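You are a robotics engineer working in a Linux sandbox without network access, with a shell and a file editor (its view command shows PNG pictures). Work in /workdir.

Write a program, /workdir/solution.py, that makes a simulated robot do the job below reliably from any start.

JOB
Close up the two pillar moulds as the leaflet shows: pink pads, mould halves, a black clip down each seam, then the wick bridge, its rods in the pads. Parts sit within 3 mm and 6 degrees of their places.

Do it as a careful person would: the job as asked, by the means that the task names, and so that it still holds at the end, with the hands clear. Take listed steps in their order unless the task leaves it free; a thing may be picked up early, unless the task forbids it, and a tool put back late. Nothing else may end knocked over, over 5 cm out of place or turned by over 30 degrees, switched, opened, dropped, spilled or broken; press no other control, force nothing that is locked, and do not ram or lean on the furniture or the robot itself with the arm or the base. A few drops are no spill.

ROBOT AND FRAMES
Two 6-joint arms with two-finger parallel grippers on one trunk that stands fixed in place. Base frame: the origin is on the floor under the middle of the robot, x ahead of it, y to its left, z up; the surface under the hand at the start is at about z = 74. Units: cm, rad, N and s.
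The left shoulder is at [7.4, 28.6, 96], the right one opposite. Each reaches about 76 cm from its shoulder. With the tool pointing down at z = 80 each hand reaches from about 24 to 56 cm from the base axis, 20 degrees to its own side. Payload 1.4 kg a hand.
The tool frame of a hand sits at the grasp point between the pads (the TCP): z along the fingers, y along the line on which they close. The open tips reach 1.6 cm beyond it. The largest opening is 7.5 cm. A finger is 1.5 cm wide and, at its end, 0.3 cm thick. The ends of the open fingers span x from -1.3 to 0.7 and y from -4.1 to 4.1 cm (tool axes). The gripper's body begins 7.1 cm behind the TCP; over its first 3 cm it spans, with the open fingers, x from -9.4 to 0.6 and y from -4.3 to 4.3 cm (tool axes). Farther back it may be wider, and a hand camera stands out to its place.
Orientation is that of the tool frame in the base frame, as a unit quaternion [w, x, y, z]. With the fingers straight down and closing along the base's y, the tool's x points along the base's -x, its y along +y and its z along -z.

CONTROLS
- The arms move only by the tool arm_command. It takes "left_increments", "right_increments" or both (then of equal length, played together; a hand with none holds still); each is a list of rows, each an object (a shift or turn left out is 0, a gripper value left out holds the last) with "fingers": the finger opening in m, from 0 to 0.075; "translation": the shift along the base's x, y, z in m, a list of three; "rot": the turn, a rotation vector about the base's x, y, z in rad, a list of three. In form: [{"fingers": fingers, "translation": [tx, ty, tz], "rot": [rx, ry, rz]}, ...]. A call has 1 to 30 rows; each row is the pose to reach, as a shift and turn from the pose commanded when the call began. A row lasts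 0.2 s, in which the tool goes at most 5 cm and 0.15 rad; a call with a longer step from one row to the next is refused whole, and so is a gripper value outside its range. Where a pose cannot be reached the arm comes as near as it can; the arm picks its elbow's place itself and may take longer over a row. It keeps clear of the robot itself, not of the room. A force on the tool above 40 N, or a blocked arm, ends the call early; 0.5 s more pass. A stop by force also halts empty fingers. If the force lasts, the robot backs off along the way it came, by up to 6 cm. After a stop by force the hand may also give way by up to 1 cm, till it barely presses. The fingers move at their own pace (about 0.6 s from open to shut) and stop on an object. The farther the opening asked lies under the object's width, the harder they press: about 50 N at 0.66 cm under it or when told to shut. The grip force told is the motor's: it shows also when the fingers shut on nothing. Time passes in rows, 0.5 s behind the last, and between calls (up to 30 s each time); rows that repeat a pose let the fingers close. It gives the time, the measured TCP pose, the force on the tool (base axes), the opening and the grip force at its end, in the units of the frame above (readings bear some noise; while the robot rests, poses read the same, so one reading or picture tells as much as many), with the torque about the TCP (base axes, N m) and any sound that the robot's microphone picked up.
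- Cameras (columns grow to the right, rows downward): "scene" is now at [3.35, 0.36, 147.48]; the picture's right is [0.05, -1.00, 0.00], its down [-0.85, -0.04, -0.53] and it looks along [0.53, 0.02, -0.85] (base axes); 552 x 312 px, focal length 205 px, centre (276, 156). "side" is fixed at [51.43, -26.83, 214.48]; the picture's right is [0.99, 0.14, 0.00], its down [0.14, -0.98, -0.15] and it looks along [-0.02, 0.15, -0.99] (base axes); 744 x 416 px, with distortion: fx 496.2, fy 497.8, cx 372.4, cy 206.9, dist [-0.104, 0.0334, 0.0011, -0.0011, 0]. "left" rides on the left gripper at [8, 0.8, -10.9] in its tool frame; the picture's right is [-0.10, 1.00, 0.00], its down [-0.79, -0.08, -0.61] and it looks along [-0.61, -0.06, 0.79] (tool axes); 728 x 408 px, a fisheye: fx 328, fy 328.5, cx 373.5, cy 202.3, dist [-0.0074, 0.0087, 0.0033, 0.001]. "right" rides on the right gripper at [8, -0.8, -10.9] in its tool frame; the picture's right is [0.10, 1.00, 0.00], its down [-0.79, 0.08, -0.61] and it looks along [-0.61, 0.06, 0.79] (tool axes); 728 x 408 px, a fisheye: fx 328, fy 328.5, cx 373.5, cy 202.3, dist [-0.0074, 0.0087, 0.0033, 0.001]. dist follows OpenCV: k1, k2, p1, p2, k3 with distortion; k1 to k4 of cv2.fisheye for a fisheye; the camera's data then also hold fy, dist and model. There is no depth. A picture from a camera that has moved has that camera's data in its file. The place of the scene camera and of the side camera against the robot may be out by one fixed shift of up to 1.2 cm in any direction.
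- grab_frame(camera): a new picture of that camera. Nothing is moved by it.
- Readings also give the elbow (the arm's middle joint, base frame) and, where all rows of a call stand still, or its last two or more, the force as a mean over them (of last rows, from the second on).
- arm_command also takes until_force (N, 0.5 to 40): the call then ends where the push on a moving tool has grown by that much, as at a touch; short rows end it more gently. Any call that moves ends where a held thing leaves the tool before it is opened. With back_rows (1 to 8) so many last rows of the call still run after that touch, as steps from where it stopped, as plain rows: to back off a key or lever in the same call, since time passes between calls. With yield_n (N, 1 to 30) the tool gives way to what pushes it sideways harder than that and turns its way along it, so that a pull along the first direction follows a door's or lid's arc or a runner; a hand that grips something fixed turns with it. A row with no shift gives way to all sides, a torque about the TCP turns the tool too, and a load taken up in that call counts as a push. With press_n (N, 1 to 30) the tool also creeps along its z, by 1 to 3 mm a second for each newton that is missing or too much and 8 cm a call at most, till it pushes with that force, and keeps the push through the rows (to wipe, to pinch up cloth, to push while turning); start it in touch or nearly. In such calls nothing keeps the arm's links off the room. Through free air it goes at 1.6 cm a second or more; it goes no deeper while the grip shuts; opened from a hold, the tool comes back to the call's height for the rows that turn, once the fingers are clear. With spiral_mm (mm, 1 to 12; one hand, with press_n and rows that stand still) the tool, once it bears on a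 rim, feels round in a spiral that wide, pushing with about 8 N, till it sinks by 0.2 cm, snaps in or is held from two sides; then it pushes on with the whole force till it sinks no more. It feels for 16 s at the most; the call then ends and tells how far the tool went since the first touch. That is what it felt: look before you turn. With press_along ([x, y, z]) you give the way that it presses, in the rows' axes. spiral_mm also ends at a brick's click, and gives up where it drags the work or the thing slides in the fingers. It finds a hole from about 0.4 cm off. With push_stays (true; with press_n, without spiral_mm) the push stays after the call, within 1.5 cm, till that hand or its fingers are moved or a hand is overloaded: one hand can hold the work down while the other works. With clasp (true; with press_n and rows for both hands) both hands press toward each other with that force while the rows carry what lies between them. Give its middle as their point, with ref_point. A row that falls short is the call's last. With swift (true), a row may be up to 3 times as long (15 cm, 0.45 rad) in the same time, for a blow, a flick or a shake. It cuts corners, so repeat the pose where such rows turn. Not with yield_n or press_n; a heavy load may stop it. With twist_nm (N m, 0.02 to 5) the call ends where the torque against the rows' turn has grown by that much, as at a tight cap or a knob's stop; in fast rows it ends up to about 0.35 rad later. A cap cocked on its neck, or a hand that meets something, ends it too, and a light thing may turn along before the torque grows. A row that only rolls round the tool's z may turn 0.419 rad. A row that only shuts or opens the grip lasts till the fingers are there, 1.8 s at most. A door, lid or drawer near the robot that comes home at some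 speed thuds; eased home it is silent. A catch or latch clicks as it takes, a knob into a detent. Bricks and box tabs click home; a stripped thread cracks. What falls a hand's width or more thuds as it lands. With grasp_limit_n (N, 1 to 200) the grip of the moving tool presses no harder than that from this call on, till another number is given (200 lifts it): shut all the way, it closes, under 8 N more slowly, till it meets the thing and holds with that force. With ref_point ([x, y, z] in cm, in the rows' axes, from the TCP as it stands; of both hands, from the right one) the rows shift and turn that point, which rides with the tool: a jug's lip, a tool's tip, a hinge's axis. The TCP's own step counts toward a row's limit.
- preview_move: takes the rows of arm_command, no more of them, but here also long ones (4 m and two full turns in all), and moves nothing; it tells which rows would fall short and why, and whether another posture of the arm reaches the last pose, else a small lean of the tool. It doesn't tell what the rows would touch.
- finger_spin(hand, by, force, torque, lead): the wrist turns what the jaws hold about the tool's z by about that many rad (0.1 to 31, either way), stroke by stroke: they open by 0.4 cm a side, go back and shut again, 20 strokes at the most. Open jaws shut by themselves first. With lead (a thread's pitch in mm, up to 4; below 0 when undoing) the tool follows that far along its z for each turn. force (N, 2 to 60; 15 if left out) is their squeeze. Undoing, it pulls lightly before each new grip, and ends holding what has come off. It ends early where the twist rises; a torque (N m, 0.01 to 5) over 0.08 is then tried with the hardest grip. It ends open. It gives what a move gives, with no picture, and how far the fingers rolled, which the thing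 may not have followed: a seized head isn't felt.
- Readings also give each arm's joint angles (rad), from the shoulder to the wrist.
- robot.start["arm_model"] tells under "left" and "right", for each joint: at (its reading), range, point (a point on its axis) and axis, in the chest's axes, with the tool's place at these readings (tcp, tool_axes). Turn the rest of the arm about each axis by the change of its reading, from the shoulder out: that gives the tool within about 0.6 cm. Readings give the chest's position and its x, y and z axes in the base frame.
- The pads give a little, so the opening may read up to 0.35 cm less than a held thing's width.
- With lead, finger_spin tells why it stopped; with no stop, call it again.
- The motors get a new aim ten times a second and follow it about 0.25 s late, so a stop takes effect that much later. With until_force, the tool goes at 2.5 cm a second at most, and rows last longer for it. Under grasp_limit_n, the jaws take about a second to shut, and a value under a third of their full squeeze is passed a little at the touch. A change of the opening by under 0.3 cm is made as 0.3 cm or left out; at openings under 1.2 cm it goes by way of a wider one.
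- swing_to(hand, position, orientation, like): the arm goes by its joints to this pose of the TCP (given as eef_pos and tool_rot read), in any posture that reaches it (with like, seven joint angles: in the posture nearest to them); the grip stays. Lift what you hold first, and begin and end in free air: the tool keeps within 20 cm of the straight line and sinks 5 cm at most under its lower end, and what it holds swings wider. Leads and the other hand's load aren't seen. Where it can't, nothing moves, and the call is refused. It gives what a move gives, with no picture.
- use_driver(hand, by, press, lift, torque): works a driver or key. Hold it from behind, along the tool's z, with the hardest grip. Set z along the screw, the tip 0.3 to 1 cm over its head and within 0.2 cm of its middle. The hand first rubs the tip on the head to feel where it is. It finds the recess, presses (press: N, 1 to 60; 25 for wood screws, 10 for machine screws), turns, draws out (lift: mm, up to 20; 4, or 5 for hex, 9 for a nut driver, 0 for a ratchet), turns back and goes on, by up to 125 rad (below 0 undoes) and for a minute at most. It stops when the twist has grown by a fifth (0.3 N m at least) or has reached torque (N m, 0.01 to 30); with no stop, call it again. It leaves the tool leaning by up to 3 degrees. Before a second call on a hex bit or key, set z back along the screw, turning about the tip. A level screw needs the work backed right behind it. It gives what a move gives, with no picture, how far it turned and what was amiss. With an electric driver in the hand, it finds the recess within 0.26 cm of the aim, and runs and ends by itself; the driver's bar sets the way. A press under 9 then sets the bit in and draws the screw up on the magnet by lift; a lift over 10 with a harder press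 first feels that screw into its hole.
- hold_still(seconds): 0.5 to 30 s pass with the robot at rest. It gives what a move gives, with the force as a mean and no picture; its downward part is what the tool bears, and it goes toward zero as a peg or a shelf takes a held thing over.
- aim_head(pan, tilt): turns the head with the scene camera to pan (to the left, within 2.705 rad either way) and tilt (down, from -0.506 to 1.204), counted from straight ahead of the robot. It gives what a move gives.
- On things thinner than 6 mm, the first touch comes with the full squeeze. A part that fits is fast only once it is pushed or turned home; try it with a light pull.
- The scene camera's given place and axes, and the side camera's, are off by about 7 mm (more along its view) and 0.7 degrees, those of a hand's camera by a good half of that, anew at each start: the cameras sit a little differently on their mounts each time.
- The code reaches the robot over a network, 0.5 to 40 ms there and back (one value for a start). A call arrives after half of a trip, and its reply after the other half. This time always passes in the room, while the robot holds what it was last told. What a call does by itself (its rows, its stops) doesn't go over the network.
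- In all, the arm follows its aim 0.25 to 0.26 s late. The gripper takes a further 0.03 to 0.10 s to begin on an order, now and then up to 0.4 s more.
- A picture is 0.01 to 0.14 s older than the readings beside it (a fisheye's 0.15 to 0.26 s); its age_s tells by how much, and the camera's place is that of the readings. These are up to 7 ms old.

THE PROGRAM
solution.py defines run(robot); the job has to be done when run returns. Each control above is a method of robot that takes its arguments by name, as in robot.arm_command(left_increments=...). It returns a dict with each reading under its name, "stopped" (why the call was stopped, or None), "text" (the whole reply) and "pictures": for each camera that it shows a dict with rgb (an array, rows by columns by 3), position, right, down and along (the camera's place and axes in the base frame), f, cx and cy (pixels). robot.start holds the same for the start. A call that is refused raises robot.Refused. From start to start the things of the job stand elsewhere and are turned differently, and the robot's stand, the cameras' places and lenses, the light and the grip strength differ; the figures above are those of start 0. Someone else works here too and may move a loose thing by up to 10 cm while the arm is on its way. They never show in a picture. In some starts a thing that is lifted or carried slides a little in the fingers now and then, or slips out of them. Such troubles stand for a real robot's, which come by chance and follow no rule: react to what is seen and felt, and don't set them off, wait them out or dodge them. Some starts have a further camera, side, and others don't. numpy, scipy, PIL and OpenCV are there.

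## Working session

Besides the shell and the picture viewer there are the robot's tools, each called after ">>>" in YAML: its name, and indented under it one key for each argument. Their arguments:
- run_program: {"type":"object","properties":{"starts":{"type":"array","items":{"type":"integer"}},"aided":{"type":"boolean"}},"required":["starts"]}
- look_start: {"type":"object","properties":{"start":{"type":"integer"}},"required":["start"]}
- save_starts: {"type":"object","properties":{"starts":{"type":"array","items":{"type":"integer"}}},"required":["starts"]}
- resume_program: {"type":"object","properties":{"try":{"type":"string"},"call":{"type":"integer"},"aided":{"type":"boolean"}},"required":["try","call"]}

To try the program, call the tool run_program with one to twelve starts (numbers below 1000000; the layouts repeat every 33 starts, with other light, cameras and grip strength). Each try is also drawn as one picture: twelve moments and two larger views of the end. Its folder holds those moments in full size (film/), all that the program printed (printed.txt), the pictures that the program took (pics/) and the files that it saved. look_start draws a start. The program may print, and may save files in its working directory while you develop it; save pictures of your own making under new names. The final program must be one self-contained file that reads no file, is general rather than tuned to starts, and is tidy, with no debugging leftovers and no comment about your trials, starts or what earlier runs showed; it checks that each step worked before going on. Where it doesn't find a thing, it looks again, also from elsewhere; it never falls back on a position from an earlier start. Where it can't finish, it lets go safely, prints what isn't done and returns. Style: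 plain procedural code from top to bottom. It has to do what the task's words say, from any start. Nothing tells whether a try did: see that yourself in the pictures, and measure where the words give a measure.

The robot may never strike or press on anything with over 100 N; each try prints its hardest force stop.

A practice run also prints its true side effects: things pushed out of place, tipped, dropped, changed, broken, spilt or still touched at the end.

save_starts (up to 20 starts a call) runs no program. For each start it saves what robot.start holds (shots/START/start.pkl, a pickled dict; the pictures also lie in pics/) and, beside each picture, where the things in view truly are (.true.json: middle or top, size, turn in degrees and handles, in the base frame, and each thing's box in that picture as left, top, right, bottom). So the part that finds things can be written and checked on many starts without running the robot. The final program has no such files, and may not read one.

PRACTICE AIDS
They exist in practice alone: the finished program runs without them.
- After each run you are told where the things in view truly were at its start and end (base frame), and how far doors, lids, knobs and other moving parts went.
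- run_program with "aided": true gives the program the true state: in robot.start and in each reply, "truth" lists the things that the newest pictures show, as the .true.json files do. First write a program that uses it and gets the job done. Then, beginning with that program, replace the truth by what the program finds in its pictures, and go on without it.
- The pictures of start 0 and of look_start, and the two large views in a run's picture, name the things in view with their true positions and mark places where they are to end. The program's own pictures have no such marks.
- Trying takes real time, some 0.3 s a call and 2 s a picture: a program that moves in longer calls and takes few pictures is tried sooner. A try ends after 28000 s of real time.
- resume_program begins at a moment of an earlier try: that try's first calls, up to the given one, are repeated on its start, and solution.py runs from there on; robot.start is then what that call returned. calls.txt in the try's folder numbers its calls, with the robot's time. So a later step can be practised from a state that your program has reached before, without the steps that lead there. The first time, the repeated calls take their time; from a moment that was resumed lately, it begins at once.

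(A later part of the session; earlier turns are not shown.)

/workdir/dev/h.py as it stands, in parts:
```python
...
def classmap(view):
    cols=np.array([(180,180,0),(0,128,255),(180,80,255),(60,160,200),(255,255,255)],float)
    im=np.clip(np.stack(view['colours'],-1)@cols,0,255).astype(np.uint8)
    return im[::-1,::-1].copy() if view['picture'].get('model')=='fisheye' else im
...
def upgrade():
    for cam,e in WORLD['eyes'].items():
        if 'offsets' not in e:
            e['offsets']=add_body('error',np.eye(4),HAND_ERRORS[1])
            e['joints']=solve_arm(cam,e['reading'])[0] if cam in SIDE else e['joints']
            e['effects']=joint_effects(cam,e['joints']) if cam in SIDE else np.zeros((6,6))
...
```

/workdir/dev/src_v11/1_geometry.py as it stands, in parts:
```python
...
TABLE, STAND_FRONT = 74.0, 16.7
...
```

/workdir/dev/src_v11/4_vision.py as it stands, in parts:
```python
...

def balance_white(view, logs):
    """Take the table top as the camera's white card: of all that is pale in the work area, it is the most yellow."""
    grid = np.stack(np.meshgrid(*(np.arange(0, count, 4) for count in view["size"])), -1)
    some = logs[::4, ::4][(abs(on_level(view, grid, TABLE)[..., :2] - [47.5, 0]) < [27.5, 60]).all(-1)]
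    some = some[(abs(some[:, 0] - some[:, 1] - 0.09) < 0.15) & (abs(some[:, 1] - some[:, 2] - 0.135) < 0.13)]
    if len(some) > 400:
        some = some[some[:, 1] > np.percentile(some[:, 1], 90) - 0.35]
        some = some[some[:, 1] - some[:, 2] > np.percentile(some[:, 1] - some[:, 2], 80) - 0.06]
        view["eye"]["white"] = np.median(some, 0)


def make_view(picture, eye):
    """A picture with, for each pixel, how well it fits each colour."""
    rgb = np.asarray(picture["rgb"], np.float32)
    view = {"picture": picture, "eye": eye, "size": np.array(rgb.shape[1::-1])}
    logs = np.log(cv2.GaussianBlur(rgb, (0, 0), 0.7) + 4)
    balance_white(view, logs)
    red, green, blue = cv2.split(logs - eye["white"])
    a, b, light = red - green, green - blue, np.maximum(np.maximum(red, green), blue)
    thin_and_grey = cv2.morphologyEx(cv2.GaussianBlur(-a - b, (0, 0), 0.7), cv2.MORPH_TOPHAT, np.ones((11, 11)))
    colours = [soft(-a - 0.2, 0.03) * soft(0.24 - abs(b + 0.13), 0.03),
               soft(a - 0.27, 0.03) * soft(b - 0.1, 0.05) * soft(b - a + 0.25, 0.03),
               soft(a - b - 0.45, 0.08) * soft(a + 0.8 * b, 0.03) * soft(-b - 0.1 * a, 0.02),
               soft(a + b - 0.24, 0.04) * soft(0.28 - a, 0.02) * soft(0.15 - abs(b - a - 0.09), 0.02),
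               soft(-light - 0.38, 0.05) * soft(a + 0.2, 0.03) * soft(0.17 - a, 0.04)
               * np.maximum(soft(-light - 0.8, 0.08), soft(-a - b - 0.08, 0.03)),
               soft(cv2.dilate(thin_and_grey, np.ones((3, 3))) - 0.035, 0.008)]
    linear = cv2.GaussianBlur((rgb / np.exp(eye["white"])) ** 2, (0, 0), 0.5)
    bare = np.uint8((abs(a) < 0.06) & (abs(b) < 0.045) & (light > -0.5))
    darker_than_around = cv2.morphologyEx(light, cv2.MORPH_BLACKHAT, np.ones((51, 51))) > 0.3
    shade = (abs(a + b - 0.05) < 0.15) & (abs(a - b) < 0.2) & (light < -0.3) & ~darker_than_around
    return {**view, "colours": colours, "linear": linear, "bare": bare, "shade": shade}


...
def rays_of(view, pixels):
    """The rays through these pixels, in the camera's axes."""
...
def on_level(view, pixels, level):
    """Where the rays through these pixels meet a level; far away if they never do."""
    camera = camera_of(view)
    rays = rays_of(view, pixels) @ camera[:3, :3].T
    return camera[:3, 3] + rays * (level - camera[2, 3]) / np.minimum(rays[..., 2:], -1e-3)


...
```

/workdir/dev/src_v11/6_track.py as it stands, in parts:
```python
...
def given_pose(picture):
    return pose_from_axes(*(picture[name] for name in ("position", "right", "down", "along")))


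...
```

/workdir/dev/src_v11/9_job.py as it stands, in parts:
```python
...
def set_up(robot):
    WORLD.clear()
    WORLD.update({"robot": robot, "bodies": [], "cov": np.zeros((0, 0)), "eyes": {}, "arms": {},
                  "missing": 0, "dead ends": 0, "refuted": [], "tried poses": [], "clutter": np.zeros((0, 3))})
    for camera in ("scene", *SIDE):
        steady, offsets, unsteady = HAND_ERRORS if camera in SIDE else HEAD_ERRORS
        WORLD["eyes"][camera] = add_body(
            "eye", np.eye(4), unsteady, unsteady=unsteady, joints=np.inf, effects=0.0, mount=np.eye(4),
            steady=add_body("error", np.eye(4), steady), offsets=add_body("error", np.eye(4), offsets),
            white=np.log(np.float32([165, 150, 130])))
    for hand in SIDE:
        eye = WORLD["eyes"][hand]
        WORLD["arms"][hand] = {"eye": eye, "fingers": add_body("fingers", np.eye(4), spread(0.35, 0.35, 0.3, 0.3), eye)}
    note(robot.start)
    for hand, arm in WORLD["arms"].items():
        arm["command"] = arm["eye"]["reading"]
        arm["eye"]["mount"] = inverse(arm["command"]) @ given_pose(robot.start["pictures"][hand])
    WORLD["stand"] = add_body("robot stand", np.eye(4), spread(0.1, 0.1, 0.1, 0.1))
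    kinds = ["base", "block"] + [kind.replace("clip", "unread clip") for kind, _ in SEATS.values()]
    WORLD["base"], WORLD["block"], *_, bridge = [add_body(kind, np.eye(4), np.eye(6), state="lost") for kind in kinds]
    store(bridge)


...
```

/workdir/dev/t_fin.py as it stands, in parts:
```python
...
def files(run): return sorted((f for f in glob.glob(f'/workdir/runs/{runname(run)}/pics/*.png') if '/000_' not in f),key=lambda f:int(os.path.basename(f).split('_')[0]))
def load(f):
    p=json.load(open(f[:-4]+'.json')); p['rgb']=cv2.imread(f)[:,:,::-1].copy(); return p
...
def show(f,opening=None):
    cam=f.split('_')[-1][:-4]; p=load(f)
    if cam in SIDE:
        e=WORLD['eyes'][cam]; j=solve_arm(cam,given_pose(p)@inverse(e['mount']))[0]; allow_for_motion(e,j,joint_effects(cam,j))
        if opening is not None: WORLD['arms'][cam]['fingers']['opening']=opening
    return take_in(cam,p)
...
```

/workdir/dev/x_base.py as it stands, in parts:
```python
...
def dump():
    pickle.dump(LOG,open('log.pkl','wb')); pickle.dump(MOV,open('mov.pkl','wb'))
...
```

```bash
cd /workdir/dev; export OMP_NUM_THREADS=1; cat t_white2.py; cat > t_cast.py <<'E'
exec(open('/workdir/dev/t_fin.py').read().split("if __name__")[0])
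set_up(R)
def sample(cam,p):
    rgb=np.asarray(p['rgb'],np.float32); logs=np.log(cv2.GaussianBlur(rgb,(0,0),0.7)+4)
    eye={'T':np.eye(4),'parent':None,'mount':np.eye(4)}
    view={'picture':p,'size':np.array(rgb.shape[1::-1])}
    grid=np.stack(np.meshgrid(*(np.arange(0,c,4) for c in view['size'])),-1)
    C=given_pose(p); rays=rays_of(view,grid)@C[:3,:3].T
    G=C[:3,3]+rays*(TABLE-C[2,3])/np.minimum(rays[...,2:],-1e-3)
    return logs[::4,::4][(abs(G[...,:2]-[47.5,0])<[27.5,60]).all(-1)]
if __name__=='__main__':
    D={}
    for d in sorted(glob.glob('/workdir/runs/*_start*')+glob.glob('/workdir/shots/*')):
        s=int(d.split('start')[-1].split('/')[-1].split('_')[0])
        for cam in ('scene','left','right'):
            f=f'{d}/pics/000_{cam}.png'
            if (s,cam) in D or not os.path.exists(f): continue
            L=sample(cam,load(f))
            if len(L)<400: print(s,cam,'none'); continue
            m=np.median(L[L[:,1]>np.percentile(L[:,1],90)-0.35],0); D[s,cam]=np.array([m[0]-m[1],m[1]-m[2],np.exp(m[1])-4])
    pickle.dump(D,open('cast.pkl','wb'))
    V=np.array(list(D.values())); print(len(V),np.percentile(V,[0,1,5,50,95,99,100],axis=0).T)
    for k in sorted(D,key=lambda k:-abs((D[k]-np.median(V,0))/V.std(0)).max())[:14]: print(k,k[0]%33,D[k])
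    print([(k[0],D[k].round(2).tolist()) for k in sorted(D) if k[0]%33==25 and k[1]=='left'])
E
python t_cast.py
```

```text
exec(open('/workdir/dev/h.py').read())
import os
def load(f):
    p=json.load(open(f[:-4]+'.json')); p['rgb']=cv2.imread(f)[:,:,::-1].copy(); return p
part=int(sys.argv[1]); seen=set(); out=[]
for d in sorted(glob.glob('/workdir/runs/0*_start*'),reverse=True):
    s=int(d.split('start')[-1])
    fs=sorted((f for f in glob.glob(d+'/pics/*.png') if '/000_' not in f and 'side' not in f),key=lambda f:int(os.path.basename(f).split('_')[0]))
    if s in seen or len(fs)<30: continue
    seen.add(s)
    if len(seen)%2!=part: continue
    for cam in ('scene','left','right'):
        for f in [f for f in fs if cam in f][::1 if cam=='scene' else 4]:
            p=load(f); logs=np.log(cv2.GaussianBlur(np.float32(p['rgb']),(0,0),0.7)+4)
            e={'T':np.eye(4),'parent':None,'reading':given_pose(p),'mount':np.eye(4)}
            v={'picture':p,'eye':e,'size':np.array(p['rgb'].shape[1::-1])}
            grid=np.stack(np.meshgrid(*(np.arange(0,c,8) for c in v['size'])),-1)
            out.append((s,cam,f,logs[::8,::8].reshape(-1,3).astype(np.float16),on_level(v,grid,TABLE).reshape(-1,3)[:,:2].clip(-999,999).astype(np.float16)))
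pickle.dump(out,open(f'/tmp/w{part}.pkl','wb')); print(len(out))
489 [[ -0.09   0.02   0.05   0.1    0.14   0.17   0.21]
 [ -0.07   0.01   0.07   0.13   0.18   0.21   0.22]
 [104.78 111.05 117.89 140.39 169.42 192.41 206.42]]
(190, 'left') 25 [ -0.09   0.02 160.34]
(1255, 'scene') 1 [  0.06  -0.07 140.16]
(1057, 'scene') 1 [  0.03  -0.02 206.42]
(199, 'scene') 1 [  0.06  -0.02 131.62]
(25, 'right') 25 [  0.07   0.1  204.13]
(1090, 'scene') 1 [ -0.02   0.   141.38]
(103, 'right') 4 [  0.21   0.2  121.61]
(34, 'scene') 1 [  0.08   0.01 135.41]
(157, 'left') 25 [ -0.01   0.07 145.46]
(1189, 'scene') 1 [  0.08   0.01 156.  ]
(105, 'right') 6 [  0.13   0.15 195.98]
(25, 'left') 25 [  0.08   0.1  195.13]
(19, 'right') 19 [  0.08   0.1  194.92]
(175, 'right') 10 [  0.19   0.21 104.97]
[(25, [0.07999999821186066, 0.10000000149011612, 195.1300048828125]), (58, [0.10999999940395355, 0.12999999523162842, 134.3300018310547]), (91, [0.10999999940395355, 0.15000000596046448, 140.32000732421875]), (124, [0.11999999731779099, 0.12999999523162842, 152.60000610351562]), (157, [-0.009999999776482582, 0.07000000029802322, 145.4600067138672]), (190, [-0.09000000357627869, 0.019999999552965164, 160.33999633789062])]
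```

>>> save_starts:
  starts: [2000,2001,2002,2003,2004,2005,2006,2007,2008,2009,2010,2011,2012,2013,2014,2015,2038,2071,2104,2137]

```text
shots/2000: start.pkl, pics/000_scene.true.json, pics/000_right.true.json, pics/000_left.true.json, pics/000_side.true.json
shots/2001: start.pkl, pics/000_scene.true.json, pics/000_right.true.json, pics/000_left.true.json, pics/000_side.true.json
shots/2002: start.pkl, pics/000_scene.true.json, pics/000_right.true.json, pics/000_left.true.json, pics/000_side.true.json
shots/2003: start.pkl, pics/000_scene.true.json, pics/000_right.true.json, pics/000_left.true.json, pics/000_side.true.json
shots/2004: start.pkl, pics/000_scene.true.json, pics/000_right.true.json, pics/000_left.true.json, pics/000_side.true.json
shots/2005: start.pkl, pics/000_scene.true.json, pics/000_right.true.json, pics/000_left.true.json, pics/000_side.true.json
shots/2006: start.pkl, pics/000_scene.true.json, pics/000_right.true.json, pics/000_left.true.json, pics/000_side.true.json
shots/2007: start.pkl, pics/000_scene.true.json, pics/000_right.true.json, pics/000_left.true.json, pics/000_side.true.json
shots/2008: start.pkl, pics/000_scene.true.json, pics/000_right.true.json, pics/000_left.true.json, pics/000_side.true.json
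shots/2009: start.pkl, pics/000_scene.true.json, pics/000_right.true.json, pics/000_left.true.json, pics/000_side.true.json
shots/2010: start.pkl, pics/000_scene.true.json, pics/000_right.true.json, pics/000_left.true.json, pics/000_side.true.json
shots/2011: start.pkl, pics/000_scene.true.json, pics/000_right.true.json, pics/000_left.true.json, pics/000_side.true.json
shots/2012: start.pkl, pics/000_scene.true.json, pics/000_right.true.json, pics/000_left.true.json, pics/000_side.true.json
shots/2013: start.pkl, pics/000_scene.true.json, pics/000_right.true.json, pics/000_left.true.json, pics/000_side.true.json
shots/2014: start.pkl, pics/000_scene.true.json, pics/000_right.true.json, pics/000_left.true.json, pics/000_side.true.json
shots/2015: start.pkl, pics/000_scene.true.json, pics/000_right.true.json, pics/000_left.true.json, pics/000_side.true.json
shots/2038: start.pkl, pics/000_scene.true.json, pics/000_right.true.json, pics/000_left.true.json, pics/000_side.true.json
shots/2071: start.pkl, pics/000_scene.true.json, pics/000_right.true.json, pics/000_left.true.json, pics/000_side.true.json
shots/2104: start.pkl, pics/000_scene.true.json, pics/000_right.true.json, pics/000_left.true.json, pics/000_side.true.json
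shots/2137: start.pkl, pics/000_scene.true.json, pics/000_right.true.json, pics/000_left.true.json, pics/000_side.true.json
```

```bash
cd /workdir/dev; export OMP_NUM_THREADS=1; sed -i "s/for f in \[f for f in fs if cam in f\]\[::1 if cam=='scene' else 4\]:/for f in (lambda l: l[:8]+l[8::(1 if cam=='scene' or s==190 else 4)])([f for f in fs if cam in f]):/" t_white2.py; (python t_white2.py 0 & python t_white2.py 1; wait); cat > t_white4.py <<'E'
import pickle,numpy as np,collections
D=pickle.load(open('/tmp/w0.pkl','rb'))+pickle.load(open('/tmp/w1.pkl','rb'))
def bright(some): return some[some[:,1]>np.percentile(some[:,1],90)-0.35]
def pick(some):
    if len(some)<=100: return None
    some=bright(some)
    some=some[some[:,1]-some[:,2]>np.percentile(some[:,1]-some[:,2],80)-0.06]
    return np.median(some,0)
def wide(L,h): return pick(L[(abs(L[:,0]-L[:,1]-0.09)<0.15)&(abs(L[:,1]-L[:,2]-0.135)<0.13)])
def own(w):
    def f(L,h):
        if len(L)<=100: return None
        h.append(np.median(np.diff(bright(L)),0))
        return pick(L[(abs(np.diff(L)-np.median(h,0))<w).all(-1)])
    return f
M={'wide':wide,'own13':own(0.13),'own10':own(0.1),'own8_12':own([0.08,0.12])}
R={k:[] for k in M}; C=[]
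for k,f in M.items():
    st={}; H=collections.defaultdict(list)
    for s,cam,fn,L,G in D:
        m=(G[:,0]>20)&(G[:,0]<75)&(abs(G[:,1])<60)
        w=st.get((s,cam),np.log([165,150,130.])); n=f(L.astype(np.float32)[m],H[s,cam]); w=w if n is None else n; st[s,cam]=w; R[k].append([w[0]-w[1],w[1]-w[2],w[1],n is None])
        if k=='own13': C.append([*-np.median(H[s,cam],0),*-H[s,cam][-1]])
R={k:np.array(v) for k,v in R.items()}; C=np.array(C)
keys=[(d[0],d[1]) for d in D]; idx=collections.defaultdict(list)
for i,k in enumerate(keys): idx[k].append(i)
ref=np.array([np.median(R['own13'][idx[k]],0) for k in keys])
np.set_printoptions(precision=3,suppress=True,linewidth=200)
print('centre error',np.percentile(abs(C[:,:2]-ref[:,:2]),[50,99,100],axis=0).ravel(),'single',np.percentile(abs(C[:,2:]-ref[:,:2]),[50,90,99,100],axis=0).ravel())
ok=np.array([k!=(190,'left') for k in keys])
for k in M:
    e=R[k]-ref; bad=np.flatnonzero(abs(e[:,:2]).max(1)>0.035); d=(R[k]-R['wide'])[ok]
    print(k,'none',R[k][:,3].sum(),'bad',len(bad),'of',len(e),'vs wide: p99,max',np.percentile(abs(d[:,:3]),[99,100],axis=0).ravel(),collections.Counter(keys[i] for i in bad).most_common(8))
for i in idx[190,'left'][:5]: print(R['wide'][i],R['own13'][i])
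E
python t_white4.py; python t_cast.py | head -18
```

```text
4322
4558
centre error [0.002 0.004 0.012 0.02  0.02  0.117] single [0.004 0.004 0.008 0.012 0.016 0.023 0.039 0.121]
wide none 28.0 bad 57 of 8880 vs wide: p99,max [0. 0. 0. 0. 0. 0.] [((190, 'left'), 54), ((185, 'right'), 1), ((180, 'right'), 1), ((136, 'right'), 1)]
own13 none 5.0 bad 3 of 8880 vs wide: p99,max [0.004 0.004 0.006 0.016 0.008 0.047] [((185, 'right'), 1), ((180, 'right'), 1), ((136, 'right'), 1)]
own10 none 6.0 bad 5 of 8880 vs wide: p99,max [0.004 0.004 0.012 0.02  0.039 0.086] [((185, 'right'), 1), ((199, 'right'), 1), ((133, 'right'), 1), ((180, 'right'), 1), ((136, 'right'), 1)]
own8_12 none 6.0 bad 3 of 8880 vs wide: p99,max [0.004 0.004 0.008 0.016 0.012 0.047] [((185, 'right'), 1), ((180, 'right'), 1), ((136, 'right'), 1)]
[0.09  0.234 4.578 0.   ] [-0.098  0.016  5.109  0.   ]
[0.094 0.23  4.488 0.   ] [-0.094  0.016  5.043  0.   ]
[0.086 0.229 4.848 0.   ] [-0.098  0.016  5.059  0.   ]
[0.094 0.238 4.957 0.   ] [-0.094  0.016  5.199  0.   ]
[-0.047  0.027  4.891  0.   ] [-0.09   0.016  4.984  0.   ]
549 [[ -0.09   0.02   0.05   0.1    0.14   0.17   0.21]
 [ -0.07   0.01   0.08   0.13   0.19   0.2    0.22]
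 [ 88.86 109.15 117.89 140.71 171.01 193.55 206.42]]
(190, 'left') 25 [ -0.09   0.02 160.34]
(1255, 'scene') 1 [  0.06  -0.07 140.16]
(1057, 'scene') 1 [  0.03  -0.02 206.42]
(199, 'scene') 1 [  0.06  -0.02 131.62]
(25, 'right') 25 [  0.07   0.1  204.13]
(1090, 'scene') 1 [ -0.02   0.   141.38]
(103, 'right') 4 [  0.21   0.2  121.61]
(34, 'scene') 1 [  0.08   0.01 135.41]
(1189, 'scene') 1 [  0.08   0.01 156.  ]
(157, 'left') 25 [ -0.01   0.07 145.46]
(105, 'right') 6 [  0.13   0.15 195.98]
(2003, 'left') 23 [  0.05   0.12 195.64]
(1486, 'left') 1 [  0.02   0.02 147.09]
(175, 'right') 10 [  0.19   0.21 104.97]
[(25, [0.07999999821186066, 0.10000000149011612, 195.1300048828125]), (58, [0.10999999940395355, 0.12999999523162842, 134.3300018310547]), (91, [0.10999999940395355, 0.15000000596046448, 140.32000732421875]), (124, [0.11999999731779099, 0.12999999523162842, 152.60000610351562]), (157, [-0.009999999776482582, 0.07000000029802322, 145.4600067138672]), (190, [-0.09000000357627869, 0.019999999552965164, 160.33999633789062]), (2005, [0.03999999910593033, 0.10000000149011612, 191.13999938964844]), (2038, [0.07999999821186066, 0.11999999731779099, 172.8300018310547]), (2071, [0.05999999865889549, 0.10999999940395355, 166.0399932861328]), (2104, [0.17000000178813934, 0.1899999976158142, 142.22999572753906]), (2137, [0.12999999523162842, 0.15000000596046448, 140.39999389648438])]
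```

```bash
cd /workdir/dev; export OMP_NUM_THREADS=1; python - <<'E'
import re
p='src/4_vision.py'; s=open(p).read()
a=s.index('def balance_white'); b=s.index('def make_view')
s=s[:a]+'''def brightest(logs):
    return logs[logs[:, 1] > np.percentile(logs[:, 1], 90) - 0.35]


def balance_white(view, logs):
    """Take the table top as the camera's white card.

    Of all in the work area that is near the tint which this camera mostly sees there, it is the most yellow."""
    eye, grid = view["eye"], np.stack(np.meshgrid(*(np.arange(0, count, 4) for count in view["size"])), -1)
    some = logs[::4, ::4][(abs(on_level(view, grid, TABLE)[..., :2] - [47.5, 0]) < [27.5, 60]).all(-1)]
    if len(some) > 400:
        eye["tints"].append(np.median(np.diff(brightest(some)), 0))
        some = some[(abs(np.diff(some) - np.median(eye["tints"], 0)) < 0.13).all(-1)]
    if len(some) > 400:
        some = brightest(some)
        some = some[some[:, 1] - some[:, 2] > np.percentile(some[:, 1] - some[:, 2], 80) - 0.06]
        eye["white"] = np.median(some, 0)


'''+s[b:]
open(p,'w').write(s)
p='src/9_job.py'; s=open(p).read()
s=s.replace('white=np.log(np.float32([165, 150, 130])))','white=np.log(np.float32([165, 150, 130])), tints=[])'); open(p,'w').write(s)
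p='h.py'; s=open(p).read()
s=s.replace("        if 'offsets' not in e:","        e.setdefault('tints',[])\n        if 'offsets' not in e:"); open(p,'w').write(s)
import pickle
D=pickle.load(open('cast.pkl','rb')); print([(k,D[k].round(2).tolist()) for k in sorted(D,key=lambda k:D[k][2])[:4]])
E
grep -n "brightest\|tints" src/*.py | cut -c1-120; grep -n "deepcopy\|copy()" src/*.py | cut -c1-150; cat smoke.py | head -30; timeout 200 python smoke.py 2>&1 | tail -8
cat >> t_white4.py <<'E'
e=R['own13']-ref
for i in np.flatnonzero(abs(e[:,:2]).max(1)>0.035): print(D[i][2],e[i])
E
python t_white4.py | tail -3
cat > /tmp/cm.py <<'E'
exec(open('/workdir/dev/t_fin.py').read().split("if __name__")[0])
F=[f for f in files('034:190') if 'left' in f]; ims=[]
for f in F[:3]:
    set_up(R); v=show(f); ims.append(np.hstack([cv2.imread(f)[::-1,::-1],classmap({**v,'colours':v['colours'][:5]})]))
cv2.imwrite('/workdir/v/a.png',np.vstack(ims))
E
python /tmp/cm.py; python build.py
```

```text
[((2010, 'right'), [0.1599999964237213, 0.20000000298023224, 88.86000061035156]), ((2002, 'left'), [0.10000000149011612, 0.10999999940395355, 100.56999969482422]), ((137, 'left'), [0.07999999821186066, 0.15000000596046448, 104.77999877929688]), ((175, 'right'), [0.1899999976158142, 0.20999999344348907, 104.97000122070312])]
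src/4_vision.py:8:def brightest(logs):
src/4_vision.py:19:        eye["tints"].append(np.median(np.diff(brightest(some)), 0))
src/4_vision.py:20:        some = some[(abs(np.diff(some) - np.median(eye["tints"], 0)) < 0.13).all(-1)]
src/4_vision.py:22:        some = brightest(some)
src/9_job.py:16:            white=np.log(np.float32([165, 150, 130])), tints=[])
src/6_track.py:52:    T, seen, agreed, kept = thing["T"], thing["seen"], thing["agrees"], WORLD["cov"].copy()
exec(open('/workdir/dev/h.py').read())
QUIET[0]=True
for r in sys.argv[1:] or ['016:22']:
    for c in pics(r)[::4]: replay(c)
print('smoke ok')
smoke ok
/workdir/runs/034_start185/pics/337_right.png [-0.027 -0.035 -0.051  0.   ]
/workdir/runs/033_start180/pics/292_right.png [-0.027 -0.039 -0.094  0.   ]
/workdir/runs/029_start136/pics/138_right.png [ 0.037  0.018 -0.074  0.   ]
2270 lines
```

View /workdir/v/a.png

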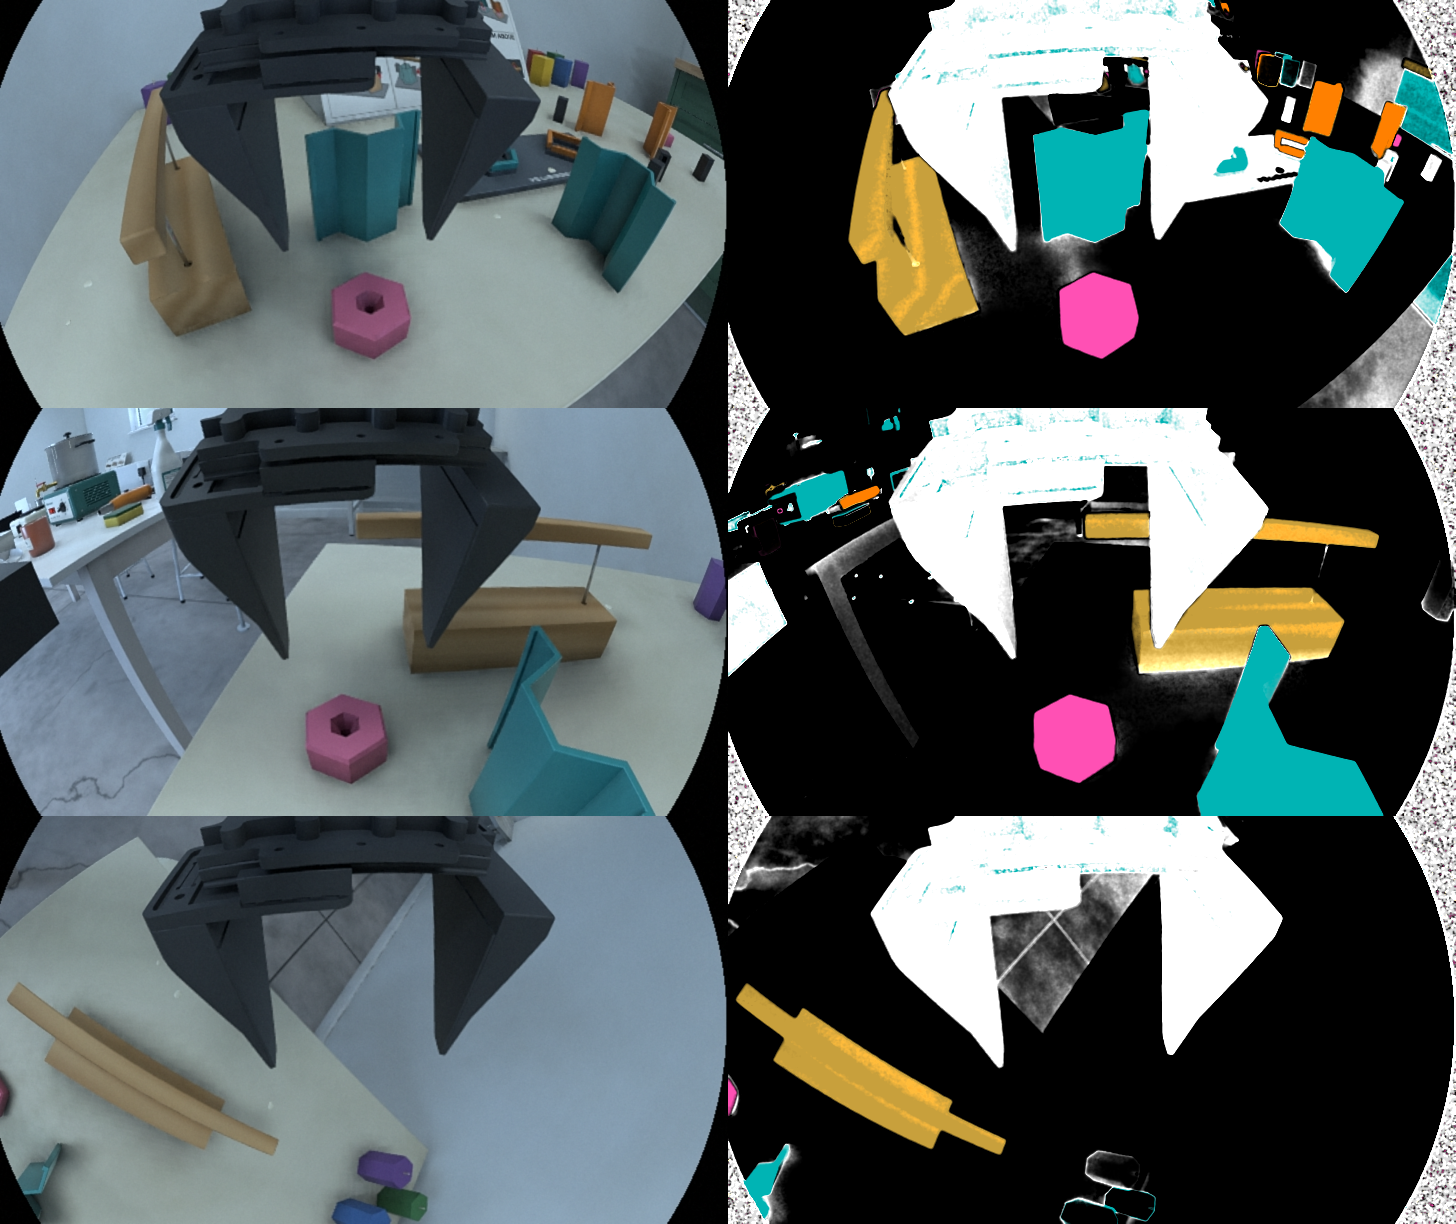

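```bash
cd /workdir/dev; cp -r src src_v12; python build.py final; cp ../solution.py final_v12.py; grep -c TRACE ../solution.py; diff final_v11.py final_v12.py
```

```text
2212 lines
0
413a414,417
> def brightest(logs):
>     return logs[logs[:, 1] > np.percentile(logs[:, 1], 90) - 0.35]
> 
> 
415,416c419,422
<     """Take the table top as the camera's white card: of all that is pale in the work area, it is the most yellow."""
<     grid = np.stack(np.meshgrid(*(np.arange(0, count, 4) for count in view["size"])), -1)
---
>     """Take the table top as the camera's white card.
> 
>     Of all in the work area that is near the tint which this camera mostly sees there, it is the most yellow."""
>     eye, grid = view["eye"], np.stack(np.meshgrid(*(np.arange(0, count, 4) for count in view["size"])), -1)
418d423
<     some = some[(abs(some[:, 0] - some[:, 1] - 0.09) < 0.15) & (abs(some[:, 1] - some[:, 2] - 0.135) < 0.13)]
420c425,428
<         some = some[some[:, 1] > np.percentile(some[:, 1], 90) - 0.35]
---
>         eye["tints"].append(np.median(np.diff(brightest(some)), 0))
>         some = some[(abs(np.diff(some) - np.median(eye["tints"], 0)) < 0.13).all(-1)]
>     if len(some) > 400:
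>         some = brightest(some)
422c430
<         view["eye"]["white"] = np.median(some, 0)
---
>         eye["white"] = np.median(some, 0)
1642c1650
<             white=np.log(np.float32([165, 150, 130])))
---
>             white=np.log(np.float32([165, 150, 130])), tints=[])
```

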